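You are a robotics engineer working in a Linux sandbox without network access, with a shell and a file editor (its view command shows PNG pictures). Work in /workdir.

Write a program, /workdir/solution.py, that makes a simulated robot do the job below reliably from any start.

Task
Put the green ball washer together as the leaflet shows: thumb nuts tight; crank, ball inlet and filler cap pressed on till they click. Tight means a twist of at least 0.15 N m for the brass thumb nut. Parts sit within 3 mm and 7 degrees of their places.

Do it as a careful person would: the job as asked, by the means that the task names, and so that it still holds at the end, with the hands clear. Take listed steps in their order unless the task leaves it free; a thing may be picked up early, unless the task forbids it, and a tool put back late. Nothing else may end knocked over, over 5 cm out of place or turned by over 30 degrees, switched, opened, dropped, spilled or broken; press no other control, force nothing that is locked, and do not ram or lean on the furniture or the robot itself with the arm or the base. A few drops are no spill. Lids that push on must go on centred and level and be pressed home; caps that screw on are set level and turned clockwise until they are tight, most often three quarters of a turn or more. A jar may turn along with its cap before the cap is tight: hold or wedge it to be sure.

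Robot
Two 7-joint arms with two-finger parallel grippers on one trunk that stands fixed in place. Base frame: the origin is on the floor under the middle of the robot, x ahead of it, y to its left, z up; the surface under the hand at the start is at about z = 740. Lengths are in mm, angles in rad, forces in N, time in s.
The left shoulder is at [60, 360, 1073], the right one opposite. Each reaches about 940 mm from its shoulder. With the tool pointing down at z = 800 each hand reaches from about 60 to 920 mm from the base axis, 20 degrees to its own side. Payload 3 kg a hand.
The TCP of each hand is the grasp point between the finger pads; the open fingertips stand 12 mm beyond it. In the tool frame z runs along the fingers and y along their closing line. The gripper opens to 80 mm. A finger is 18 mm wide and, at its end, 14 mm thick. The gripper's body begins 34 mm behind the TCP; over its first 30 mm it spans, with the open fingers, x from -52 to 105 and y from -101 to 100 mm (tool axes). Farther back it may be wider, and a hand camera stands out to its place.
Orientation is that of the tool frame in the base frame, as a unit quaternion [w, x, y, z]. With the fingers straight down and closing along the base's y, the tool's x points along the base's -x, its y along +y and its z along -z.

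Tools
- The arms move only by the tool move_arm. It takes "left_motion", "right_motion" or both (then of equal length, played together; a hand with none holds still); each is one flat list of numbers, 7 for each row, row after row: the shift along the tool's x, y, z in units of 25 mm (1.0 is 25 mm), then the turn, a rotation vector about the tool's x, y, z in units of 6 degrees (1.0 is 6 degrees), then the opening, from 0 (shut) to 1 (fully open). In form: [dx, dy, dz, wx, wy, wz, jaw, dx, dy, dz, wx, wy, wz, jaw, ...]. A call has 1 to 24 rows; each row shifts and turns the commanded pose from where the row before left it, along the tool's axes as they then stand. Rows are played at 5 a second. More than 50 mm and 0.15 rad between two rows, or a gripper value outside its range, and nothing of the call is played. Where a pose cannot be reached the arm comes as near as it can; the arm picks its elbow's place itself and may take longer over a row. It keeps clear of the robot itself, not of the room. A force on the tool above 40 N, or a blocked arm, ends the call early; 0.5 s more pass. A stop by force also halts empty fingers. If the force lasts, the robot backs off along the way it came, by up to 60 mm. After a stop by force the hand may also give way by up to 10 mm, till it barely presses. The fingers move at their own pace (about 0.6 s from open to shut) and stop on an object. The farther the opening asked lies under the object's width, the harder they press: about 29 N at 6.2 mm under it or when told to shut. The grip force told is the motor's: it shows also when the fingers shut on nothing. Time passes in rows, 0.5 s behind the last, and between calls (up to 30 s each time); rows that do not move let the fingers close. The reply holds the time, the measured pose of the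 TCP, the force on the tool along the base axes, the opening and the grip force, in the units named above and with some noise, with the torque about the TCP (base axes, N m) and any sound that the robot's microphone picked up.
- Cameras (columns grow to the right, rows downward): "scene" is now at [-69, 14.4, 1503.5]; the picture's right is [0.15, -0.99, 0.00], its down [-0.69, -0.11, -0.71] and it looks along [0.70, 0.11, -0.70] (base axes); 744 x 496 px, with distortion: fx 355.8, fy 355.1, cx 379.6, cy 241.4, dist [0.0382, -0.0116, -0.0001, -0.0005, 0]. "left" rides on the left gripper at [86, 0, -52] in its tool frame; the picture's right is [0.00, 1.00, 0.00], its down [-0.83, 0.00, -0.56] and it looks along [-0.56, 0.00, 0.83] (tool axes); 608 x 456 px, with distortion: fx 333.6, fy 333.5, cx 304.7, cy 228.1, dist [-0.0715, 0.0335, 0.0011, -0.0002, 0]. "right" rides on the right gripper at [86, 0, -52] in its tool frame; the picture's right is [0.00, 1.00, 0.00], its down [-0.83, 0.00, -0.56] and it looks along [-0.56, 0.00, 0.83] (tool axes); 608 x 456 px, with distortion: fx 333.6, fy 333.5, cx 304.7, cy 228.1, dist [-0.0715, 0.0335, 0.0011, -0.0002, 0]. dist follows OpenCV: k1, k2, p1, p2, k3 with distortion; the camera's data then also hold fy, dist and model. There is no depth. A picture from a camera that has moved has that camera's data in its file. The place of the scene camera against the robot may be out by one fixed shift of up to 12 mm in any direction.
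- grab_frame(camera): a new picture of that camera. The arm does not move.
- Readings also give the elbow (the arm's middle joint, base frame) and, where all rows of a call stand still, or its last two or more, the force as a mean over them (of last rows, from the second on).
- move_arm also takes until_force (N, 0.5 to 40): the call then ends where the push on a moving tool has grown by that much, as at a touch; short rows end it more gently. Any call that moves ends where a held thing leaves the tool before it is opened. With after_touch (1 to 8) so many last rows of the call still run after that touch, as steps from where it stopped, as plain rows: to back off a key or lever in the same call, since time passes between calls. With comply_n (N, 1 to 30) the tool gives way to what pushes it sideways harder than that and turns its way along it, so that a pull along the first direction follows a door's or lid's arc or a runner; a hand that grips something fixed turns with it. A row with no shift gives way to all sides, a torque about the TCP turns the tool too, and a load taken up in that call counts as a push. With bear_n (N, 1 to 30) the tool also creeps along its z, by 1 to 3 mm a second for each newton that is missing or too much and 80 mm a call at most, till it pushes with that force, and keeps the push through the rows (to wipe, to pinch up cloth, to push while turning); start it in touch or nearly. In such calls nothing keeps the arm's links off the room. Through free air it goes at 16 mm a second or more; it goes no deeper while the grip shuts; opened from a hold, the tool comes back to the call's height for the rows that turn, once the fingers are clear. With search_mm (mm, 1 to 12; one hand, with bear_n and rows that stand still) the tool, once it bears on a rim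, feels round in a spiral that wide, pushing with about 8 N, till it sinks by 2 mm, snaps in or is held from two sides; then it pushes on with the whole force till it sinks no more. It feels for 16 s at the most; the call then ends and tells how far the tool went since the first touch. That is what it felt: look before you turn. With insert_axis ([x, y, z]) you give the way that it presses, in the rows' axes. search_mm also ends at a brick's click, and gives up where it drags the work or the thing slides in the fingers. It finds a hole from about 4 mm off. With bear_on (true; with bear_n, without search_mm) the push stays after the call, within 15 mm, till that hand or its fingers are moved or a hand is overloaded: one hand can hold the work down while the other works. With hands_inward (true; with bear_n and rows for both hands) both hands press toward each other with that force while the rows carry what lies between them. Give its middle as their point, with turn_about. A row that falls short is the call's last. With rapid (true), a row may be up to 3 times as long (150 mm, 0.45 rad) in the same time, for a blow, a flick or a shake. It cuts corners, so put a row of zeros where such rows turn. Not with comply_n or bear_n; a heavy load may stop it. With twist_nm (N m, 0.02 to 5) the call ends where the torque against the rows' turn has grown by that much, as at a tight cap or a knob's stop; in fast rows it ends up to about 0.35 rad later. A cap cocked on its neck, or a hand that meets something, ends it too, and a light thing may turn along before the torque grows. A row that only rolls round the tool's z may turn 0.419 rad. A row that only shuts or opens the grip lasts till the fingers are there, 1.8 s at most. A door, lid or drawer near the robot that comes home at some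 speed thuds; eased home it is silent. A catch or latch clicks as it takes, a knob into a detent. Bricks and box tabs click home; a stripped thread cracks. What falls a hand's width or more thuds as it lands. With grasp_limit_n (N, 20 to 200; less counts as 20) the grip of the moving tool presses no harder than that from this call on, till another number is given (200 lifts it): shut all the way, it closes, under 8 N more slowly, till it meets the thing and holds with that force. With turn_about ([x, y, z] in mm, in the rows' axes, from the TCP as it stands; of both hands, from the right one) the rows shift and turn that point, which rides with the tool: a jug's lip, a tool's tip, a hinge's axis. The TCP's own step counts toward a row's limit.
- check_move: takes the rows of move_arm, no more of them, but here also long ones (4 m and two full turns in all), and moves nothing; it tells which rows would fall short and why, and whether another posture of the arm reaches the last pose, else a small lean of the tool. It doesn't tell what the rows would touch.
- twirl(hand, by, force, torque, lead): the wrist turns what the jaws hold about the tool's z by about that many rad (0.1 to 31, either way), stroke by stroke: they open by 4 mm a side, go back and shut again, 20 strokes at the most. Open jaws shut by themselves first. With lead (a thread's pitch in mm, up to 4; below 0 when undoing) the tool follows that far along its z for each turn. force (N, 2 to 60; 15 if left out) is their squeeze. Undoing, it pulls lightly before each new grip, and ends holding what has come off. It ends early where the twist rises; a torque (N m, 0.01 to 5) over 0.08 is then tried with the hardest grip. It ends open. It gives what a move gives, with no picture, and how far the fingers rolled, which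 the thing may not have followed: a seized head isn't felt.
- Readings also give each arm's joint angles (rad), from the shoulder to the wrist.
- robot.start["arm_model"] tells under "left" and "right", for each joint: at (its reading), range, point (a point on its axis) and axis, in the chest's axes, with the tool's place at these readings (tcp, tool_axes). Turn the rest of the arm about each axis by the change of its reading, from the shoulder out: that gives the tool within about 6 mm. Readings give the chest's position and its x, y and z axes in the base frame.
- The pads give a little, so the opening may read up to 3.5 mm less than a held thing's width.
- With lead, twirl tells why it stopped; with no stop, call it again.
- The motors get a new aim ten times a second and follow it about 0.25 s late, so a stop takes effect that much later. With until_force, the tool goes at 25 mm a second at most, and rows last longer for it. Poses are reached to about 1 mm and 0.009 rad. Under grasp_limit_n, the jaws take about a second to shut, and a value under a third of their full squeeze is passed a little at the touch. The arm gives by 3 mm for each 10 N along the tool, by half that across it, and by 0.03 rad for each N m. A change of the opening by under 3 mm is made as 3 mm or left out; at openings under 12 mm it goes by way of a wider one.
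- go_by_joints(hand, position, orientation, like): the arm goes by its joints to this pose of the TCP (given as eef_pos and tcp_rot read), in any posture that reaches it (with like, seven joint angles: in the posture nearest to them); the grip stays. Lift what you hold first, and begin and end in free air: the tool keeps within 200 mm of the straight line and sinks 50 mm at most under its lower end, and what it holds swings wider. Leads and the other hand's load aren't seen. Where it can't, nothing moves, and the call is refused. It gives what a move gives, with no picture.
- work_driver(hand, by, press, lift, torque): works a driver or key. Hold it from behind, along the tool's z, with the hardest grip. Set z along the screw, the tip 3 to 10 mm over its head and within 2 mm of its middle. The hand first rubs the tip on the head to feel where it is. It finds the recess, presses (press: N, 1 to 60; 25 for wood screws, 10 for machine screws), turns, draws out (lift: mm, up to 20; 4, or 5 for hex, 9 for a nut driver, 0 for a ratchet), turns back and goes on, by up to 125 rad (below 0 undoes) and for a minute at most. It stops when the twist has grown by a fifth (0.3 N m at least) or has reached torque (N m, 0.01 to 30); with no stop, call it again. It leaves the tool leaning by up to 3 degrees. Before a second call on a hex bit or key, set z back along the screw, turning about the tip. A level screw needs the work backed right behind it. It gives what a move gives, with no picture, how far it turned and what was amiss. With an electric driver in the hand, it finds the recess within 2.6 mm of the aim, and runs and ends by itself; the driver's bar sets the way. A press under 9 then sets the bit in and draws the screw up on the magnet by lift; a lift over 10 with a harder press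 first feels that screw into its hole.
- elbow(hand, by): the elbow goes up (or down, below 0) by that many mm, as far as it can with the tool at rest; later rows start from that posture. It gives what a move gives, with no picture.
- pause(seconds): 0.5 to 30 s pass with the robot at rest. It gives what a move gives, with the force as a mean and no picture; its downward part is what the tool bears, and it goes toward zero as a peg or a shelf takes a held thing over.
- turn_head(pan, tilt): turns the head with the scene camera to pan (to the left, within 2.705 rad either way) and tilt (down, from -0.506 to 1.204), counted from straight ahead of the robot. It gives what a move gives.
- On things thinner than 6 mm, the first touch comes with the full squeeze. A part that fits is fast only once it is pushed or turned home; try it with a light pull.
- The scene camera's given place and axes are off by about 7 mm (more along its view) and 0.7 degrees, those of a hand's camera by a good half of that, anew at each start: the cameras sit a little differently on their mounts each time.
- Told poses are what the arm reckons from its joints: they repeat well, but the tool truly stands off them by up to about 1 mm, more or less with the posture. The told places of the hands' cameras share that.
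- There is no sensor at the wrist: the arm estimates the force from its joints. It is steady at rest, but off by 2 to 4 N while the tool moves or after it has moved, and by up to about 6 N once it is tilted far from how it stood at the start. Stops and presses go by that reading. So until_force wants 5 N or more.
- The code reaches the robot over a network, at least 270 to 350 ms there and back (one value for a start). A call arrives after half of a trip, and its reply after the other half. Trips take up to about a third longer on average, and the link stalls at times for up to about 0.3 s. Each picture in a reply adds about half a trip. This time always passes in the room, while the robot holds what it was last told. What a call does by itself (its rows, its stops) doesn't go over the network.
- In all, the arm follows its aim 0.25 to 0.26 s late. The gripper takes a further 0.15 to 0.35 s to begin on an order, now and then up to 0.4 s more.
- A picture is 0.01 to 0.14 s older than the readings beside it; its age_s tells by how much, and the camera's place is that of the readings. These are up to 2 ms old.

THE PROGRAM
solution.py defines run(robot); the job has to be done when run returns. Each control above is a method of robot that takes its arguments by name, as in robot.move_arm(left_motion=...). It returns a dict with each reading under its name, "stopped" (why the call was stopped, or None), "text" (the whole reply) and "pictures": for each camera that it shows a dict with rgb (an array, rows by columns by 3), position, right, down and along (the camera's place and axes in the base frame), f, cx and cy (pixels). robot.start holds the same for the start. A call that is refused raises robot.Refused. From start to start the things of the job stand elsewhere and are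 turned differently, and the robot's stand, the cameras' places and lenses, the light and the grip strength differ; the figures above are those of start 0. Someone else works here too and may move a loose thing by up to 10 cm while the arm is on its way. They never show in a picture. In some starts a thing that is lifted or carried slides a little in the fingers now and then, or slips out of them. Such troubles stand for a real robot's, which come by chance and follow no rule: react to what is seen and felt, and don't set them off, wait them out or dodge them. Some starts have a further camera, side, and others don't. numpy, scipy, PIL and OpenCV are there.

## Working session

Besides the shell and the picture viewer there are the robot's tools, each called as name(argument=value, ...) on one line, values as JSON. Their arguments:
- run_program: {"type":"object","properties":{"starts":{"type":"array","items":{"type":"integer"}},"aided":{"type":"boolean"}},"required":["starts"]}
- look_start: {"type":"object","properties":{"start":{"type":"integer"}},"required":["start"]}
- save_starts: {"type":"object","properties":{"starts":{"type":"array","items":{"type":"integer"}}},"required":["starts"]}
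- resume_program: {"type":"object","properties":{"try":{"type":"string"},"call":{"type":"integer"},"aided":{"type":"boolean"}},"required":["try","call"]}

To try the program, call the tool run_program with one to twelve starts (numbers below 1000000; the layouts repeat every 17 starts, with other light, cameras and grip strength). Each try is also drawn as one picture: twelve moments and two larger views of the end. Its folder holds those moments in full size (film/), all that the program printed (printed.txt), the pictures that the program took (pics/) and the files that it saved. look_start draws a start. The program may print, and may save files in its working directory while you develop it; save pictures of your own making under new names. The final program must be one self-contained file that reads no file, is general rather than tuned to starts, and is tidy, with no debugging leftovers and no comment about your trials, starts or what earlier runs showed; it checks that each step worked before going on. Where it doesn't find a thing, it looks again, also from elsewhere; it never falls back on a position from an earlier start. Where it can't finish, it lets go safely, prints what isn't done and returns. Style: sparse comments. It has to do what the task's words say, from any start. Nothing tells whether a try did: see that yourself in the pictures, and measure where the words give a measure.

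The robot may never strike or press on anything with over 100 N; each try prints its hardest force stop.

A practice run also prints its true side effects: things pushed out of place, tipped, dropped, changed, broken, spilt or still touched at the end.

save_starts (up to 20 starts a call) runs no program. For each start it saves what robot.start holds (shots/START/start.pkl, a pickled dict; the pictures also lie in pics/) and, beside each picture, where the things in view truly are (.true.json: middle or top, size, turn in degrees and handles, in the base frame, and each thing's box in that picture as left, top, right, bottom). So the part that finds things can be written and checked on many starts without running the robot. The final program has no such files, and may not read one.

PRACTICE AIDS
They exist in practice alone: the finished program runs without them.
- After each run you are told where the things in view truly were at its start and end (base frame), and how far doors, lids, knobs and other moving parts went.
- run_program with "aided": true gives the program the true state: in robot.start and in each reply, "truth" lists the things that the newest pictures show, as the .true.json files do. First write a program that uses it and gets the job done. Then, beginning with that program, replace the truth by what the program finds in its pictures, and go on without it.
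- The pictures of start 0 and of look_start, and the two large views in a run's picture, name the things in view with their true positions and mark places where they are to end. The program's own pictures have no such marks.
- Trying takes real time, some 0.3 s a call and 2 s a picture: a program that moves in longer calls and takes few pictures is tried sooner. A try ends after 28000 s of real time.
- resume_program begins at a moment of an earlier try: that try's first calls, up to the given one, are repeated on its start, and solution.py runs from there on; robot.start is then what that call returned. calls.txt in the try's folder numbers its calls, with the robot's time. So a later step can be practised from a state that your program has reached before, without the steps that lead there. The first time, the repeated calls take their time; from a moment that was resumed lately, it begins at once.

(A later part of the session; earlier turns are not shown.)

```bash
cd /workdir; cat src/a_geom.py src/b_models.py
```

```text
"""Assembles the green ball washer with two arms and their hand cameras."""
import re
from collections import Counter, namedtuple
from functools import cached_property, lru_cache

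import cv2
import numpy as np
from scipy.optimize import least_squares
from scipy.spatial import Delaunay, cKDTree
from scipy.spatial.distance import cdist
from scipy.spatial.transform import Rotation

X, Y, Z = np.eye(3)
inv = np.linalg.inv
rad = np.radians


# ---------------------------------------------------------------- poses

def unit(v):
    return v / np.maximum(np.linalg.norm(v, axis=-1, keepdims=True), 1e-9)


def shift(x=0.0, y=0.0, z=0.0):
    T = np.eye(4)
    T[:3, 3] = x, y, z
    return T


def turn(vector):
    T = np.eye(4)
    T[:3, :3] = cv2.Rodrigues(np.asarray(vector, float))[0]
    return T


def rx(deg):
    return turn(X * rad(deg))


def ry(deg):
    return turn(Y * rad(deg))


def rz(deg):
    return turn(Z * rad(deg))


def twist(v):
    """A small motion: three shifts in mm, then a rotation vector in degrees."""
    return shift(*v[:3]) @ turn(rad(v[3:6]))


def twists(*axes):
    """All small motions made of the values given for each of the six numbers."""
    v = np.stack(np.meshgrid(*axes, indexing='ij'), -1).reshape(-1, 6).astype(float)
    T = np.tile(np.eye(4), (len(v), 1, 1))
    T[:, :3, :3], T[:, :3, 3] = Rotation.from_rotvec(rad(v[:, 3:])).as_matrix(), v[:, :3]
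    return T


def spread(most, step):
    return np.arange(-round(most / step), round(most / step) + 1) * step


def pose_of(position, axes):
    u, _, vt = np.linalg.svd(np.asarray(axes, float))
    T = shift(*position)
    T[:3, :3] = u @ vt
    return T


def distance(A, B):
    return np.linalg.norm(A[:3, 3] - B[:3, 3])


def rotvec(T):
    return Rotation.from_matrix(T[:3, :3]).as_rotvec()


def angle(A, B):
    return np.degrees(np.linalg.norm(rotvec(inv(A) @ B)))


def apply(T, points):
    return points @ T[:3, :3].T + T[:3, 3]


def placed(T, position):
    T = T.copy()
    T[:3, 3] = position
    return T


def between(A, B, part):
    return placed(A @ turn(rotvec(inv(A) @ B) * part), A[:3, 3] + (B[:3, 3] - A[:3, 3]) * part)


def heading(T):
    return np.degrees(np.arctan2(T[1, 0] - T[0, 1], T[0, 0] + T[1, 1]))


DOWN = ry(180)
ALONG_X = np.array([[0, 0, 1, 0], [1, 0, 0, 0], [0, 1, 0, 0], [0, 0, 0, 1.0]])
ALONG_Y = np.array([[1, 0, 0, 0], [0, 0, 1, 0], [0, 1, 0, 0], [0, 0, 0, 1.0]])


# ---------------------------------------------------------------- solids

def arc(x, y, radius, start=0.0, stop=360.0, count=24, closed=False):
    a = rad(np.linspace(start, stop, count, endpoint=closed))
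    return np.c_[x + radius * np.cos(a), y + radius * np.sin(a)]


class Solid:
    """A union of convex prisms, with points sampled on its edges and its skin."""

    def __init__(self, step=2.0, bevel=0.3):
        self.step, self.bevel = step, bevel
        self.hulls, self.bounds, self.colours, self.prints, self.lines, self.patches = ([] for _ in range(6))

    def add_edge(self, T, a, b, n1, n2, radius, kind=0):
        count = max(1, round(np.linalg.norm(b - a) / self.step))
        points = apply(T, a + np.outer((np.arange(count) + 0.5) / count, b - a))
        rest = np.r_[(np.array([unit(b - a), n1, n2]) @ T[:3, :3].T).ravel(), radius, kind]
        self.lines.append(np.c_[points, np.tile(rest, (count, 1))])

    def prism(self, outline, low, high, colour, T=np.eye(4), bevel=None, edges=True):
        bevel = self.bevel if bevel is None else bevel
        a = np.c_[np.array(outline, float), np.zeros(len(outline))]
        if np.cross(a, np.roll(a, -1, 0))[:, 2].sum() < 0:
            a = a[::-1]
        b = np.roll(a, -1, 0)
        out = unit(np.cross(b - a, Z))
        normals = np.r_[out, [Z, -Z]] @ T[:3, :3].T
        offsets = np.r_[(out * a).sum(1), high, -low] + normals @ T[:3, 3]
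        self.hulls.append((normals, offsets))
        self.bounds.append(apply(T, np.r_[a + low * Z, a + high * Z]))
        self.colours.append(colour)
        levels = np.linspace(low, high, max(2, round((high - low) / self.step)) * 2 + 1)[1::2]
        for i in range(len(a)):
            count = max(1, round(np.linalg.norm(b[i] - a[i]) / self.step))
            row = a[i] + np.outer((np.arange(count) + 0.5) / count, b[i] - a[i])
            self.add_skin(T, (row[:, None] + levels[:, None] * Z).reshape(-1, 3), out[i], colour)
            if edges:
                self.add_edge(T, a[i] + high * Z, b[i] + high * Z, out[i], Z, bevel)
                self.add_edge(T, a[i] + low * Z, b[i] + low * Z, out[i], -Z, bevel)
                smooth = out[i] @ out[i - 1] > 0.9
                self.add_edge(T, a[i] + low * Z, a[i] + high * Z, out[i - 1], out[i], bevel, kind=smooth)
        axes = [np.linspace(p, q, max(1, round((q - p) / self.step)) * 2 + 1)[1::2]
                for p, q in zip(a.min(0), a.max(0))]
        grid = np.stack(np.meshgrid(*axes), -1).reshape(-1, 3)
        grid = grid[(grid @ out.T < (out * a).sum(1)).all(1)]
        self.add_skin(T, grid + high * Z, Z, colour)
        self.add_skin(T, grid + low * Z, -Z, colour)

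    def add_skin(self, T, points, normal, colour):
        self.patches.append(np.c_[apply(T, points), np.tile(np.r_[T[:3, :3] @ normal, colour], (len(points), 1))])

    def box(self, x0, x1, y0, y1, z0, z1, colour, **how):
        self.prism([(x0, y0), (x1, y0), (x1, y1), (x0, y1)], z0, z1, colour, **how)

    def rod(self, x, y, radius, low, high, colour, **how):
        self.prism(arc(x, y, radius * 1.003, count=28), low, high, colour, **how)

    def tube(self, inner, outer, low, high, colour):
        a, b = arc(0, 0, inner * 1.002, count=32), arc(0, 0, outer * 1.002, count=32)
        for i in range(32):
            self.prism([a[i], b[i], b[i - 1], a[i - 1]], low, high, colour, edges=False)
            for ring, sign in ((a, -1), (b, 1)):
                p, q, r = np.c_[ring[[i - 2, i - 1, i]], np.zeros(3)]
                before, out = sign * unit(p + q), sign * unit(q + r)
                self.add_edge(np.eye(4), q + high * Z, r + high * Z, out, Z, self.bevel)
                self.add_edge(np.eye(4), q + low * Z, r + low * Z, out, -Z, self.bevel)
                if sign > 0:
                    self.add_edge(np.eye(4), q + low * Z, q + high * Z, before, out, self.bevel, kind=1)

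    def mark(self, outline, level, T=np.eye(4), side=1, colour=None):
        """An outline on a flat face: the rim of a hole or the border of a print."""
        a = np.c_[np.array(outline, float), np.full(len(outline), level)]
        for p, q in zip(a, np.roll(a, -1, 0)):
            self.add_edge(T, p, q, side * Z, side * Z, 0.0, kind=2)
        if colour:
            self.prints.append((apply(T, a), side * T[:3, 2], colour))

    def depth(self, points):
        """About how far points lie outside the solid; negative inside."""
        return np.maximum.reduceat(points @ self.normals.T - self.offsets, self.first, axis=1).min(1)

    def finish(self):
        self.normals = np.concatenate([h[0] for h in self.hulls]).astype(np.float32)
        self.offsets = np.concatenate([h[1] for h in self.hulls]).astype(np.float32)
        self.first = np.cumsum([0] + [len(h[1]) for h in self.hulls[:-1]])
        self.corners = np.concatenate(self.bounds)
        self.cuts = np.cumsum([len(b) for b in self.bounds])[:-1]
        self.middle = (self.corners.min(0) + self.corners.max(0)) / 2
        self.radius = np.linalg.norm(self.corners - self.middle, axis=1).max()
        e = np.concatenate(self.lines or [np.zeros((0, 14))])
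        p, n1, n2 = e[:, :3], e[:, 6:9], e[:, 9:12]
        free = self.depth(p + 0.02 * (n1 + n2)) > 0
        for a, b in ((n1, n2), (n2, n1)):
            free &= self.depth(p + 0.02 * a - 0.1 * unit(b - a * (a * b).sum(1, keepdims=True))) > 0
        self.edges = e[free | (e[:, 13] == 2)]
        skin = np.concatenate(self.patches)
        self.skin = skin[self.depth(skin[:, :3] + 0.1 * skin[:, 3:6]) > 0]
        cloud = np.r_[self.edges[:, :3], self.skin[:, :3]]
        self.cloud = cloud[np.unique(np.floor(cloud / 3.5), axis=0, return_index=True)[1]].astype(np.float32)
        return self

    def hides(self, eye, points):
        """Which points the solid covers as seen from the eye."""
        near = (self.normals @ eye - self.offsets).astype(np.float32)
        rate = (points - eye).astype(np.float32) @ self.normals.T
        rate[np.abs(rate) < 1e-6] = 1e-6
        at = -near / rate
        enter = np.maximum.reduceat(np.where(rate < 0, at, 0), self.first, axis=1)
        leave = np.minimum.reduceat(np.where(rate > 0, at, 1), self.first, axis=1)
        return (enter < leave).any(1)

    def seen_edges(self, eye):
        """Visible edge points, their directions, and how rounded they look (0 for outlines and marks)."""
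        e = self.edges
        f1, f2 = (((eye - e[:, :3]) * e[:, k:k + 3]).sum(1) > 0 for k in (6, 9))
        rim = f1 != f2
        keep = rim | (f1 & (e[:, 13] != 1))
        e, rim = e[keep], rim[keep]
        p, along, n1, n2, radius = e[:, :3], e[:, 3:6], e[:, 6:9], e[:, 9:12], e[:, 12:13]
        side = unit(np.cross(along, eye - p))
        out = np.where(rim[:, None], side * np.sign((side * (n1 + n2)).sum(1, keepdims=True)), unit(n1 + n2))
        free = ~self.hides(eye, p + 0.1 * out + 0.3 * unit(eye - p))
        p = p + radius * (out - (n1 + n2) / (1 + (n1 * n2).sum(1, keepdims=True)))
        return p[free], along[free], np.where(rim, 0, radius[:, 0])[free]

    def seen_skin(self, eye, most=400):
        s = self.skin[(unit(eye - self.skin[:, :3]) * self.skin[:, 3:6]).sum(1) > 0.15]
        s = s[np.linspace(0, len(s) - 1, min(most, len(s))).astype(int)]
        return s[~self.hides(eye, s[:, :3] + 0.2 * s[:, 3:6])]

# ---------------------------------------------------------------- shapes, in mm: x away from the robot, y left, z up

TABLE, GREEN, BLUE, YELLOW, RED, BLACK, PALE, WOOD, SLATE = range(9)


def make_tub():
    s = Solid(4.0, 0.2)
    s.box(-97.8, 97.8, -71.5, 71.5, 0, 8.5, GREEN, bevel=2)
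    for a in (1, -1):
        s.box(a * 85, a * 90, -55, 55, 8.5, 99, GREEN, bevel=1)
        s.box(a * 70, a * 85, -30, 30, 8.5, 37.2, GREEN, bevel=1.5)
        wall = sorted((a * 50, a * 55))
        s.box(-12.2, 12.2, *wall, 8.5, 51, GREEN)
        for b in (1, -1):
            s.prism([(b * 12.2, 8.5), (b * 85, 8.5), (b * 85, 99), (b * 14.2, 99), (b * 12.2, 97)], *wall, GREEN, ALONG_Y)
            s.box(b * 66, b * 84, a * 55, a * 72, 83, 97.5, GREEN, bevel=1.5)
            s.rod(b * 75, a * 63, 3, 97.5, 116, PALE, bevel=1)
            s.box(a * 76.6, a * 85, b * 25.7, b * 30, 37.2, 75, GREEN)
            s.box(a * 76.6, a * 78.6, b * 20.7, b * 25.7, 37.2, 75, GREEN)
    s.mark([(-30.3, 35), (30.3, 35), (30.3, 86), (-30.3, 86)], -90.2, ALONG_X, side=-1, colour=YELLOW)
    return s.finish()


def make_bearing(height, colour, level):
    s = Solid(1.5, 0.3)
    groove = arc(0, 0, 5.6, 0, 180, 7, closed=True)
    for (x0, z0), (x1, z1) in zip(groove, groove[1:]):
        s.prism([(x0, level(z0)), (x1, level(z1)), (x1, level(height)), (x0, level(height))], -6.9, 6.9, colour, ALONG_Y)
    for a in (1, -1):
        s.box(a * 5.6, a * 11.5, -6.9, 6.9, 0, height, colour)
        for b in (1, -1):
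            s.box(a * 11.5, a * 16.8, b * 3.1, b * 6.9, 0, height, colour)
    return s.finish()


def make_pad():
    s = Solid(2.0, 0.9)
    s.box(-2, 2, -24.75, 24.75, 0, 59.6, SLATE)
    s.prism([(-16, -18.5), (-2, -17.2), (-2, 17.2), (-16, 18.5)], 0.4, 44.2, BLUE)
    return s.finish()


def make_roller():
    s = Solid(2.0, 0.3)
    for low, high in ((-81.5, -22), (22, 61)):
        s.rod(0, 0, 5, low, high, PALE, T=ALONG_Y)
    for y in (42.3, -42.3, -66.3):
        s.rod(0, 0, 8, y - 2.1, y + 2.1, PALE, T=ALONG_Y)
    s.rod(0, 0, 25.7, -22, 22, PALE, T=ALONG_Y, bevel=1.5)
    return s.finish()


def make_crank():
    s = Solid(1.5, 0.5)
    s.rod(0, 0, 10, -16, 0, PALE, T=ALONG_Y)
    plate = np.r_[arc(6, 5.6, 4, 0, 90, 5, True), arc(-6, 5.6, 4, 90, 180, 5, True), arc(0, -42, 10, 180, 360, 13, True)]
    s.prism(plate, -20.4, -16, PALE, ALONG_Y)
    s.rod(0, -42, 8.3, -24.4, -20.4, RED, T=ALONG_Y, edges=False)
    s.rod(0, -42, 9.7, -54.3, -24.4, RED, T=ALONG_Y, bevel=1.6)
    s.mark(arc(0, 0, 5.25), 0, ALONG_Y)
    return s.finish()


def make_lid():
    s = Solid(3.0, 0.5)
    corners = ((1, 1, 0), (-1, 1, 90), (-1, -1, 180), (1, -1, 270))
    s.prism(np.concatenate([arc(a * 83, b * 66, 8, t, t + 90, 5, True) for a, b, t in corners]), 0, 5, GREEN)
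    s.box(-1, 13, -35.3, 35.3, 5, 25, GREEN)
    s.mark([(3.6, -30.5), (8.3, -30.5), (8.3, 30.5), (3.6, 30.5)], 25)
    s.mark(arc(-47, 0, 25.3, count=48), 5)
    s.mark(arc(55, 0, 10.7), 5)
    for a, b, _ in corners:
        s.mark(arc(a * 75, b * 63, 3.6, count=12), 5)
    return s.finish()


def make_nut():
    s = Solid(1.5, 1.2)
    s.rod(0, 0, 11, 0, 12, YELLOW)
    s.mark(arc(0, 0, 3.5, count=14), 12)
    s.mark(arc(0, 0, 3.5, count=14), 0, side=-1)
    return s.finish()


def make_inlet():
    s = Solid(3.0, 0.5)
    s.tube(26.3, 29, 7, 31, YELLOW)
    s.tube(22, 24.8, 0, 7, YELLOW)
    return s.finish()


def make_cap():
    s = Solid(1.5, 2.0)
    s.rod(0, 0, 15, 7, 20, BLUE)
    s.rod(0, 0, 10, 0, 7, BLUE)
    return s.finish()


def make_sign():
    s = Solid(2.0, 0.85)
    s.box(-2, 2, -29.7, 29.7, 0, 69.9, PALE)
    s.mark([(3.5, 44.5), (-18, 54), (3.5, 63.4)], -2.1, ALONG_X, side=-1, colour=RED)
    return s.finish()


def make_rest(colour, *boxes):
    s = Solid(4.0)
    for box in boxes:
        s.box(*box, colour, edges=False)
    return s.finish()


def make_leaflet():
    s = Solid(8.0)
    s.box(0, 4, -210, 210, 0, 302, PALE, T=ry(25), edges=False)
    s.mark([(-210, 0), (210, 0), (210, 302), (-210, 302)], 0, ry(25) @ ALONG_X, side=-1)
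    return s.finish()


def make_finger():
    """What a finger may hide, with y counted from its pad's face."""
    s = Solid(8.0)
    s.box(-10.8, 10.8, -0.5, 15, -6.3, 10.3, BLACK, edges=False)
    s.prism([(7, -5), (16, -5), (30, -22), (30, -36), (8, -36)], -11.5, 11.5, BLACK, ALONG_X, edges=False)
    return s.finish()


def make_finger_marks():
    """The sharp edges of the open fingers' dark pads, as the hand's camera sees them."""
    s = Solid(0.7)
    s.box(-1, 1, -1, 1, 200, 201, BLACK, edges=False)
    for side in (1, -1):
        for a, b in (((-9.6, 43, -5), (-9.6, 47.5, -5)), ((9.6, 42.5, 9), (9.6, 47.5, 9)),
                     ((9.6, 48.85, -3), (9.6, 48.85, 7)), ((-7.6, 48.85, -5), (7.6, 48.85, -5))):
            s.add_edge(np.eye(4), np.multiply(a, (1, side, 1)), np.multiply(b, (1, side, 1)), X, X, 0.0, kind=2)
    return s.finish()




class Hand:
    """The room that a gripper with its camera, and what it holds, takes up."""

    def __init__(self, opening, load=None):
        plain, half = np.eye(4), opening / 2
        boxes = [(plain, (-20.5, -102, -104), (20.5, 102, -34)), (plain, (-32, -36, -104), (32, 36, -48)),
                 (plain, (-53, -16, -82), (-20, 16, -44)), (plain, (28, -13, -106), (95, 13, -70)),
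                 (shift(86, 0, -52) @ ry(-34), (-14, -16, -38), (14, 16, -9)),
                 (plain, (-26, -93, -142), (26, 0, -104)), (plain, (-11, 0, -122), (11, 96, -104))]
        boxes += [(rz(yaw), (-45, -19, -160), (45, 19, -104)) for yaw in (0, 45, 90, 135)]
        for side in (plain, rz(180)):
            boxes += [(side, (-9.5, half, -6), (9.5, half + 14, 12)), (side, (-10.5, half, -16), (10.5, half + 21, -6)),
                      (side, (-10.5, half, -34), (10.5, half + 27, -16))]
        if load:
            boxes.append((load[1], load[0].corners.min(0), load[0].corners.max(0)))
        frames = [T @ shift(*np.add(low, high) / 2) for T, low, high in boxes]
        self.halves = np.float32([np.subtract(high, low) / 2 for _, low, high in boxes])
        self.axes = np.concatenate([T[:3, :3] for T in frames], 1).astype(np.float32)
        self.offsets = np.concatenate([T[:3, 3] @ T[:3, :3] for T in frames]).astype(np.float32)
        signs = np.array(list(np.ndindex(2, 2, 2))) * 2 - 1
        self.corners = np.concatenate([apply(T, signs * h) for T, h in zip(frames, self.halves)])

    def clearance(self, T, cloud, level, most=25.0):
        """The gap between the hand at T and the points of a cloud or the table."""
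        points = apply(inv(T).astype(np.float32), cloud)
        points = points[((points > self.corners.min(0) - most) & (points < self.corners.max(0) + most)).all(1)]
        beyond = np.abs(points @ self.axes - self.offsets).reshape(len(points), len(self.halves), 3) - self.halves
        gap = np.sqrt(np.square(np.maximum(beyond, 0)).sum(2).min(initial=most ** 2))
        return min(gap, 2 * (apply(T, self.corners)[:, 2].min() - level))


@lru_cache(None)
def bare_hand(opening):
    return Hand(min(80, opening))
```

```bash
cd /workdir; cat src/c_vision.py src/d_kit.py
```

```text
# ---------------------------------------------------------------- pictures

def blur(image, sigma):
    return cv2.GaussianBlur(image, (0, 0), sigma)


def disc(radius):
    return cv2.getStructuringElement(cv2.MORPH_ELLIPSE, (2 * round(radius) + 1,) * 2)


class View:
    """One picture with its lens, the pose of its camera and, once known, the table's hue in that camera."""

    def __init__(self, picture, level=740.0, hue=None):
        self.rgb = np.asarray(picture['rgb'])[..., :3]
        self.size = np.array(self.rgb.shape[1::-1])
        self.focal = np.array([picture['f'], picture.get('fy', picture['f'])])
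        self.centre = np.array([picture['cx'], picture['cy']])
        self.lens = np.array(picture.get('dist', np.zeros(5)), float)
        self.pose = self.told = pose_of(picture['position'], np.transpose([picture[k] for k in ('right', 'down', 'along')]))
        self.level, self.hue = level, hue
        self.blockers = []
        tone = self.rgb.astype(np.float32)
        self.tone = blur(tone * np.float32(120 / np.percentile(tone, 70)), 0.6)

    def local(self, T):
        return inv(self.pose) @ T

    def project(self, points):
        """Pixels of points given in the camera's axes."""
        n = points[..., :2] / np.maximum(points[..., 2:], 1.0)
        x, y = n[..., 0], n[..., 1]
        k1, k2, p1, p2, k3 = self.lens
        r = np.minimum(x * x + y * y, 2.0)
        skew = np.stack([2 * p1 * x * y + p2 * (r + 2 * x * x), p1 * (r + 2 * y * y) + 2 * p2 * x * y], -1)
        pixels = (n * (1 + r * (k1 + r * (k2 + r * k3)))[..., None] + skew) * self.focal + self.centre
        return np.clip(pixels, -9000, 9000)

    def pixels(self, points):
        return self.project(apply(inv(self.pose), points))

    def on_level(self, pixels, z):
        K = np.array([[self.focal[0], 0, self.centre[0]], [0, self.focal[1], self.centre[1]], [0, 0, 1]])
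        n = cv2.undistortPoints(np.asarray(pixels, float).reshape(-1, 1, 2), K, self.lens).reshape(-1, 2)
        rays = np.c_[n, np.ones(len(n))] @ self.pose[:3, :3].T
        return self.pose[:3, 3] + rays * (z - self.pose[2, 3]) / np.minimum(rays[:, 2:], -1e-3)

    def shows(self, points, but=None):
        """Which points in the camera's axes lie in the picture with nothing known in front of them."""
        uv = self.project(points)
        ok = (points[:, 2] > 20) & (uv > 3).all(1) & (uv < self.size - 4).all(1)
        rays = unit(points)
        for owner, solid, T in self.blockers:
            if owner is not but:
                middle = apply(T, solid.middle)
                near = ok & (np.linalg.norm(np.cross(rays, middle), axis=1) < solid.radius)
                if near.any():
                    back = inv(T)
                    ok[near] = ~solid.hides(back[:3, 3], apply(back, points[near]))
        return ok

    def paint(self, canvas, solid, T, colour=None, origin=(0, 0), zoom=1.0):
        """Draws a solid at T in the camera's axes, far pieces first."""
        points = apply(T, solid.corners)
        uv = np.round((self.project(points) - origin) * zoom * 8).astype(np.int32)
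        pieces = zip(np.split(points, solid.cuts), np.split(uv, solid.cuts), solid.colours)
        for piece, corners, own in sorted(pieces, key=lambda p: -np.linalg.norm(p[0], axis=1).min()):
            if piece[:, 2].max() > 20:
                cv2.fillConvexPoly(canvas, cv2.convexHull(corners), colour or own, shift=3)
        for outline, normal, own in solid.prints:
            if (inv(T)[:3, 3] - outline[0]) @ normal > 0:
                corners = np.round((self.project(apply(T, outline)) - origin) * zoom * 8).astype(np.int32)
                cv2.fillConvexPoly(canvas, corners, colour or own, shift=3)
        return canvas

    def sample(self, image, pixels):
        uv = np.ascontiguousarray(pixels, np.float32).reshape(len(pixels), -1, 2)
        values = cv2.remap(image, uv, None, cv2.INTER_LINEAR, borderMode=cv2.BORDER_REPLICATE)
        return values.reshape(pixels.shape[:-1] + image.shape[2:])

    @cached_property
    def colours(self):
        """The colour class of each pixel, judged against the table top near it."""
        log = np.log(blur(self.tone, 0.7) + 8)
        look = np.dstack([log[..., 0] - log[..., 1], log[..., 2] - log[..., 1], log.mean(2)])
        coarse = cv2.resize(look, None, fx=0.125, fy=0.125, interpolation=cv2.INTER_AREA)
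        grid = np.mgrid[:coarse.shape[0], :coarse.shape[1]][::-1].reshape(2, -1).T * 8 + 3.5
        ground = self.on_level(grid, self.level).reshape(coarse.shape)
        bare = (np.abs(ground[..., 0] - 700) < 200) & (np.abs(ground[..., 1] - 80) < 520) & (coarse[..., 2] > 4.2)
        if self.hue is None:
            hues = coarse[bare & (coarse[..., 0] > -0.3), :2]
            self.hue = hues[cKDTree(hues).query_ball_point(hues, 0.03, return_length=True).argmax()]
        table = np.float32([*self.hue, 4.8])
        for band, bright in ((0.08, 5), (0.08, 0.5), (0.05, 0.25)):
            bare &= (np.abs(coarse - table) < (band, band, bright)).all(2)
            table = np.median(coarse[bare], 0) if bare.sum() > 20 else table
        weight = bare[..., None].astype(np.float32)
        nearby = blur((coarse - table) * weight, 3) / (blur(weight, 3)[..., None] + 0.02)
        red, blue, light = np.moveaxis(look - table - cv2.resize(nearby, tuple(self.size)), 2, 0)
        slope = np.hypot(*np.gradient(look[..., 2]))
        scale = self.focal[0] / max(self.pose[2, 3] - self.level, 100)
        odd = ((light > 0.1) | (blue > 0.055) | (slope > 0.045)).astype(np.uint8)
        odd = cv2.erode(cv2.morphologyEx(odd, cv2.MORPH_CLOSE, disc(2.5 * scale)), disc(1))
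        dark = cv2.morphologyEx((light < -0.62).astype(np.uint8), cv2.MORPH_OPEN, disc(1.2 * scale))
        classes = np.where(odd, PALE, TABLE).astype(np.uint8)
        classes[(blue < -0.13) & (red > 0.06)] = WOOD
        classes[(dark > 0) & (blue > -0.1)] = BLACK
        classes[(blue < -0.42) & (red > -0.2)] = YELLOW
        classes[red < -0.3] = GREEN
        classes[(blue > 0.4) & (red < -0.25)] = BLUE
        classes[(red > 0.45) & (blue > -0.3)] = RED
        return classes

    @cached_property
    def grain(self):
        """The direction of the edge at each pixel as a doubled angle, its length telling how clear it is."""
        down, right = np.gradient(blur(self.tone, 0.5), axis=(0, 1))
        xx, yy, xy = (right * right).sum(2), (down * down).sum(2), (right * down).sum(2)
        power = xx + yy
        return np.dstack([xx - yy, 2 * xy]) / (power + 4 * np.sqrt(power) + 6)[..., None]

    def find_edges(self, pixels, normals, reach):
        """Offset along each normal to the likeliest edge in reach, and how clear that edge is."""
        steps = np.arange(-reach - 1.5, reach + 1.6, 0.5)
        line = pixels[:, None] + steps[:, None] * normals[:, None]
        across = normals[:, None, ::-1] * (1.2, -1.2)
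        profile = sum(self.sample(self.tone, line + k * across) for k in (-1, 0, 1)) / 3
        slope = np.linalg.norm(profile[:, 4:] - profile[:, :-4], axis=2) / 2
        left, mid, right = slope[:, :-2], slope[:, 1:-1], slope[:, 2:]
        steps = steps[3:-3]
        score = ((mid >= left) & (mid > right)) * mid / (mid + 12) * np.exp(-(steps / reach) ** 2)
        row, best = np.arange(len(mid)), score.argmax(1)
        left, mid, right = left[row, best], mid[row, best], right[row, best]
        offset = steps[best] + 0.25 * np.clip((right - left) / np.maximum(2 * mid - left - right, 1e-6), -1, 1)
        return offset, (score[row, best] > 0) * mid ** 2 / (mid ** 2 + 25)


def edge_scores(view, owner, solid, poses):
    """How well each of many like poses, in the camera's axes, lays the solid's edges along the picture's."""
    T = poses[len(poses) // 2]
    points, along, rounding = solid.seen_edges(inv(T)[:3, 3])
    keep = np.flatnonzero(view.shows(apply(T, points), owner))
    if len(keep) < 8:
        return 1e-6 * (np.arange(len(poses)) == len(poses) // 2)
    keep = keep[np.linspace(0, len(keep) - 1, min(len(keep), 130)).astype(int)]
    uv, ahead = (view.project(p @ poses[:, :3, :3].transpose(0, 2, 1) + poses[:, None, :3, 3])
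                 for p in (points[keep], points[keep] + 0.2 * along[keep]))
    x, y = np.moveaxis(unit(ahead - uv), 2, 0)
    grain, weight = view.sample(view.grain, uv), np.where(rounding[keep], 0.5, 1)
    return (grain[..., 0] * (y * y - x * x) - grain[..., 1] * 2 * x * y) @ weight / weight.sum()


def match_edges(view, owner, solid, T, reach):
    """Pairs the visible edges of a solid, at T in the camera's axes, with edges in the picture."""
    points, along, rounding = solid.seen_edges(inv(T)[:3, 3])
    keep = view.shows(apply(T, points), owner)
    points, along, rounding, outline = points[keep], along[keep], rounding[keep], rounding[keep] == 0
    uv = view.project(apply(T, points))
    direction = view.project(apply(T, points + 0.2 * along)) - uv
    normals = unit(direction)[:, ::-1] * (1, -1)
    if len(points) == 0:
        return points, uv, normals, np.zeros(0), np.zeros(0)
    offset, clear = view.find_edges(uv, normals, reach)
    spacing = np.linalg.norm(direction, axis=1) * solid.step / 0.2
    weight = np.minimum(1, spacing / 2.5) / (1 + (rounding * view.focal[0] / apply(T, points)[:, 2]) ** 4)
    pairs = cKDTree(uv).query_pairs(reach + 1.5 + np.median(spacing) / 2, output_type='ndarray')
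    a, b = np.r_[pairs, pairs[:, ::-1]].T
    gap = ((uv[b] - uv[a]) * normals[a]).sum(1)
    twin = (np.abs((normals[a] * normals[b]).sum(1)) > 0.9) & (np.abs(gap) < reach + 1.5)
    twin &= np.linalg.norm(np.cross(points[b] - points[a], along[a]), axis=1) > 1.2
    a, b, gap = a[twin], b[twin], gap[twin]
    # Edges that lie this close merge: the picture's edge may be anywhere between them.
    low, high = np.zeros((2, len(uv)))
    np.minimum.at(low, a, gap)
    np.maximum.at(high, a, gap)
    offset = offset - 0.8 * np.clip(offset, np.maximum(low, -3), np.minimum(high, 3))
    weight[a] *= 0.6
    weight[a[outline[b] & ~outline[a]]] *= 0.15
    return points, uv + offset[:, None] * normals, normals, clear, weight


def fit_edges(sightings, slack, reaches=(6, 4, 2.5, 2), start=None):
    """Fits x so that each (view, owner, solid, pose(x) in the camera's axes) lies on the picture's edges.

    slack is how far each number of x may be from zero. Returns x and, for each sighting,
    the share of its edges that were found in place.
    """
    slack = np.asarray(slack, float)
    x = np.zeros(len(slack)) if start is None else np.array(start, float)
    for reach in reaches:
        matches = [match_edges(view, owner, solid, pose(x), reach) for view, owner, solid, pose in sightings]
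        clear, weight = (np.concatenate([m[k] for m in matches]) for k in (3, 4))

        def misses(x):
            return np.concatenate([((s[0].project(apply(s[3](x), m[0])) - m[1]) * m[2]).sum(1)
                                   for s, m in zip(sightings, matches)])

        miss = misses(x)
        J = np.stack([(misses(x + 0.01 * e) - miss) / 0.01 for e in np.eye(len(x))], 1)
        step = np.zeros(len(x))
        for scale in (0.8, 0.5, 0.3, 0.25, 0.25):
            w = clear * weight / (1 + ((miss + J @ step) / (scale * reach)) ** 2) ** 2
            step = -np.linalg.solve((J.T * w) @ J + np.diag(slack ** -2), (J.T * w) @ miss + x / slack ** 2)
        x = x + step
    hits = weight * np.minimum(1, 2 * clear) * (np.abs(miss + J @ step) < 1.0)
    ends = np.cumsum([len(m[3]) for m in matches])[:-1]
    return x, [h.sum() / (w.sum() + 2) for h, w in zip(np.split(hits, ends), np.split(weight, ends))]


def fit_pose(view, thing, T, slack, reaches=(4, 2.5, 2), about=None):
    """Fits a thing near T in the camera's axes, moving it along the axes of a frame (its own at its middle if none)."""
    solid = thing.kind.solid
    about = T @ shift(*solid.middle) if about is None else about
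    rest = inv(about) @ T
    x, (share,) = fit_edges([(view, thing, solid, lambda x: about @ twist(x) @ rest)], slack, reaches)
    return about @ twist(x) @ rest, share


# ---------------------------------------------------------------- the kit

UPRIGHT = np.eye(4)
HALF_TURN = (UPRIGHT, rz(180))
ROUND = tuple(rz(yaw) for yaw in range(0, 360, 15))

# A way to lie on the table: the part's pose, the colour it is then sought by, and what it rests in.
Stand = namedtuple('Stand', 'pose colour rest')


class Kind:
    """A sort of part: its shape, how it may lie (the usual way first) and how it is held.

    grips are sure enough to fit it with; spare grips only serve to move it or turn it over;
    alike are the turns that leave it looking the same.
    """

    def __init__(self, name, solid, count=0, stands=(), grips=(), spare=(), alike=(UPRIGHT,)):
        self.name, self.solid, self.count = name, solid, count
        self.stands, self.grips, self.spare, self.alike = stands, grips, spare, alike

    @cached_property
    def skewed(self):
        """For each way to lie, grips from all sides that serve to get it into the open."""
        grips = []
        for stand, _, rest in self.stands:
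            corners = apply(stand, self.solid.corners)
            for yaw in self.headings(stand, 7.5) if rest is None else ():
                low, high = (f(corners @ rz(yaw)[:3, :3], 0) for f in (np.min, np.max))
                at, width = inv(stand) @ rz(yaw) @ shift(*(low + high)[:2] / 2), high[1] - low[1]
                grips += [Grip(grip.pose, width, grip.cost + 12, stand[2, :3])
                          for grip in from_above(high[2] / 2 - 4, width, [0], spread(48, 8), at) if width < 68]
        return grips

    def headings(self, pose, step):
        """The headings in which it looks different when it lies like that."""
        up = pose[2, :3]
        return np.arange(0, 360 / sum(up @ T[:3, :3] @ up > 0.999 for T in self.alike), step)

    def spins(self, pose):
        return len(self.headings(pose, 30)) > 1

    def nearest(self, pose, other):
        """Of the poses that look the same as this one, the one nearest to the other."""
        return min((pose @ T for T in self.alike), key=lambda T: angle(T, other))


class Thing:
    """A thing on the table; its state is 'fixed', 'loose', 'held' or 'seated'.

    range is the least distance it was seen from (more, if only in part), share the part of its edges last found.
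    """

    def __init__(self, kind, pose, state, rest=None):
        self.kind, self.pose, self.state, self.rest = kind, pose, state, rest
        self.range, self.share = np.inf, 0.0

    @property
    def middle(self):
        return apply(self.pose, self.kind.solid.middle)


class Grip:
    """The tool's pose on a part, the width between the fingers, and how much the grip is shunned.

    In a skewed grip the part may turn as the fingers close; it must lie with a certain side up.
    """

    def __init__(self, pose, width, cost=0.0, up=None):
        self.pose, self.width, self.cost, self.up, self.skewed = pose, width, cost, up, up is not None


class Seat:
    """A part's place on the tub.

    entry is how high above it the part first meets the washer, gap and drop how far at least and
    at most it is left to slide by itself, short how far from home it may stop till it is pressed
    or screwed on, press tells whether it must click, asides are the offsets with which to try it
    in turn, turns are the ways round in which it may sit and faults the ways it may sit wrongly.
    """

    def __init__(self, name, kind, pose, entry, gap=0.0, drop=0.0, short=0.0, press=False, way=Z,
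                 asides=(0 * Z,), turns=None, faults=()):
        self.name, self.kind, self.pose, self.way, self.asides = name, kind, pose, way, asides
        self.entry, self.gap, self.drop, self.short, self.press = entry, gap, drop, short, press
        self.usual, self.turns, self.faults = pose, turns or kind.alike, faults
        self.thing = self.arm = None
        self.fast = self.done = False
        self.tries = self.searches = self.dead_ends = 0


def lying(solid, colour, *turns):
    return [Stand(shift(z=-apply(T, solid.corners)[:, 2].min()) @ T, colour, None) for T in (UPRIGHT, *turns)]


def from_above(floor, width, yaws, tilts=spread(30, 10), at=UPRIGHT, cost=0.0):
    """Grips whose fingertips reach down to a height over a place on the part."""
    return [Grip(at @ shift(z=floor + 12 * np.cos(rad(tilt)) + 9.5 * abs(np.sin(rad(tilt)))) @ rz(yaw) @ ry(-tilt) @ DOWN,
                 width, cost + abs(tilt) / 10) for yaw in yaws for tilt in tilts]


def all_round(solid, width, at):
    """Grips that close along the y of a place on the part, from every side, with the fingertips short of its far faces."""
    corners = apply(inv(at), solid.corners)
    low, high = corners.min(0) + 1.2, corners.max(0) - 1.2
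    grips = []
    for side in (quarter + slant for quarter in range(0, 360, 90) for slant in (0, 18, 33, 42, 48, 57, 72)):
        back, across = ry(side)[:3, 2], 9.5 * np.abs(ry(side)[:3, 0])
        tip = np.where(back > 0.5, np.maximum(-8 * back, low + across), -8 * back)
        tip = np.where(back < -0.5, np.minimum(tip, high - across), tip)
        grips += [Grip(at @ shift(*tip + 12 * back) @ ry(side) @ DOWN @ T, width, 6) for T in HALF_TURN]
    return [grip for grip in grips if bare_hand(width + 9).clearance(grip.pose, solid.cloud, -np.inf) > 2.5]


def pad_kind():
    s = make_pad()
    grips = from_above(46, 50, (0, 180), spread(40, 10)) + from_above(47, 4, (90, -90), cost=4)
    return Kind('brush pad', s, 2, lying(s, BLUE, ry(90), ry(-90)), grips, all_round(s, 50, shift(z=42)))


def bearing_kind(name, s, grips):
    middle = shift(*s.middle)
    spare = all_round(s, 13.8, middle) + all_round(s, 33.6, middle @ rz(90))
    return Kind(name, s, 2, lying(s, s.colours[0], rx(90), rx(180), ry(90)), grips, spare, HALF_TURN)


def round_kind(name, s, count, width, level, grips, turns, alike=ROUND):
    return Kind(name, s, count, lying(s, s.colours[0], *turns), grips, all_round(s, width, shift(z=level)), alike)


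def roller_kind():
    s = make_roller()
    return Kind('roller', s, 1, [Stand(shift(z=32), PALE, CRADLE), *lying(s, PALE)],
                [Grip(T @ shift(z=18.5) @ DOWN, 44) for T in HALF_TURN], alike=tuple(ry(spin) for spin in range(0, 360, 10)))


def crank_kind():
    s = make_crank()
    grips = [grip for side in (90, -90) for grip in from_above(-7, 19.4, (90, -90), spread(20, 10), shift(0, -39.5, -42) @ ry(side))]
    spare = [grip for side in (90, -90) for grip in from_above(-7, 20.4, (0, 180), at=shift(0, -10.2, 0) @ ry(side), cost=6)]
    return Kind('crank', s, 1, lying(s, RED, ry(-90), ry(90))[1:], grips, spare)


def lid_kind():
    s = make_lid()
    grips = from_above(8, 70.6, (0, 180), spread(10, 10), shift(6)) + from_above(8, 14, (90, -90), [0], shift(6))
    return Kind('lid', s, 1, lying(s, GREEN), grips)


def sign_kind():
    s = make_sign()
    grips = from_above(50, 60, (0, 180), spread(40, 10)) + from_above(50, 4, (90, -90), cost=4) + all_round(s, 60, shift(z=48))
    return Kind('sign', s, 1, [Stand(shift(z=5), WOOD, STAND), *lying(s, PALE, ry(90), ry(-90))[1:]], grips)


CRADLE = Kind('cradle', make_rest(WOOD, (-33, 33, -41, 41, 0, 5), (15, 23, -41, 41, 5, 11), (-23, -15, -41, 41, 5, 11)))
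STAND = Kind('stand', make_rest(WOOD, (-20, 20, -40, 40, 0, 5), (2.5, 9, -40, 40, 5, 22), (-9, -2.5, -40, 40, 5, 22)))
TUB = Kind('tub', make_tub(), grips=from_above(89, 11, (90, -90), [0], shift(-85)))
LEAFLET = Kind('leaflet', make_leaflet())
PAD, ROLLER, CRANK, LID, SIGN = pad_kind(), roller_kind(), crank_kind(), lid_kind(), sign_kind()
LOWER = bearing_kind('lower bearing', make_bearing(16, PALE, lambda z: 16 - z),
                     from_above(5, 13.8, [0]) + from_above(3, 33.6, [90]) + from_above(8, 33.6, [90], spread(30, 5), cost=5))
UPPER = bearing_kind('upper bearing', make_bearing(31, BLACK, lambda z: z),
                     from_above(15, 13.8, [0], spread(40, 10)) + from_above(17, 33.6, [90]))
NUT = round_kind('thumb nut', make_nut(), 4, 22, 6,
                 from_above(3, 22, [0], [0]) + from_above(3, 22, [0], (-24, -16, -8, 8, 16, 24), cost=16),
                 [ry(90)], ROUND + tuple(T @ shift(z=12) @ rx(180) for T in ROUND))
INLET = round_kind('ball inlet', make_inlet(), 1, 58, 18, from_above(12, 58, [0], spread(20, 10)), [ry(90), ry(180)])
CAP = round_kind('filler cap', make_cap(), 1, 30, 13, from_above(10, 30, [0]), [ry(90), ry(180)])
PARTS = (LID, ROLLER, SIGN, CRANK, INLET, PAD, CAP, NUT, UPPER, LOWER)
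FINGER, FINGER_MARKS = make_finger(), make_finger_marks()


def leaflet_order():
    """The seats in the order of the leaflet's steps."""
    sides = (('right', -1), ('left', 1))
    one_edge_out = [shift(0, 25 * y) @ rz(-yaw * y) @ shift(0, -25 * y) for _, y in sides for yaw in (12, 22)]
    return [
        *(Seat(f'{end} brush pad', PAD, rz(yaw) @ shift(81.3, 0, 38.5), 62, 1, 24, faults=one_edge_out)
          for end, yaw in (('far', 0), ('near', 180))),
        *(Seat(f'{side} lower bearing', LOWER, shift(-0.4, 52.5 * y, 52), 48, 1, 16, faults=[shift(z=16) @ rx(180)])
          for side, y in sides),
        # The roller is let go before it touches the light bearings, which must not be leant on.
        Seat('roller', ROLLER, shift(z=67.4), 38, 8, 8, asides=np.outer((0, 1.3, -1.3, 2.5, -2.5), Y),
             faults=[rz(180), *(shift(0, 2 * y, 4.3) @ rx(4.7 * y) for _, y in sides)]),
        *(Seat(f'{side} upper bearing', UPPER, shift(-0.4, 52.5 * y, 68), 32, 1, 10, asides=np.outer((0.5, 1.4, 2.3), y * Y))
          for side, y in sides),
        Seat('crank', CRANK, shift(0, -68.4, 67.4) @ ry(-90), 14, short=6, press=True, way=-Y, turns=(UPRIGHT, ry(180))),
        Seat('lid', LID, shift(z=99.8), 17),
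        *(Seat(f'{end} {side} thumb nut', NUT, shift(75 * x, 63 * y, 104.8), 12, short=8.5)
          for end, x in (('near', -1), ('far', 1)) for side, y in sides[::-x]),
        Seat('filler cap', CAP, shift(55, 0, 97.8), 7, short=4, press=True),
        Seat('ball inlet', INLET, shift(-47, 0, 97.8), 7, short=4, press=True),
        Seat('sign', SIGN, shift(5.95, 0, 104.8), 20, short=12),
    ]
```

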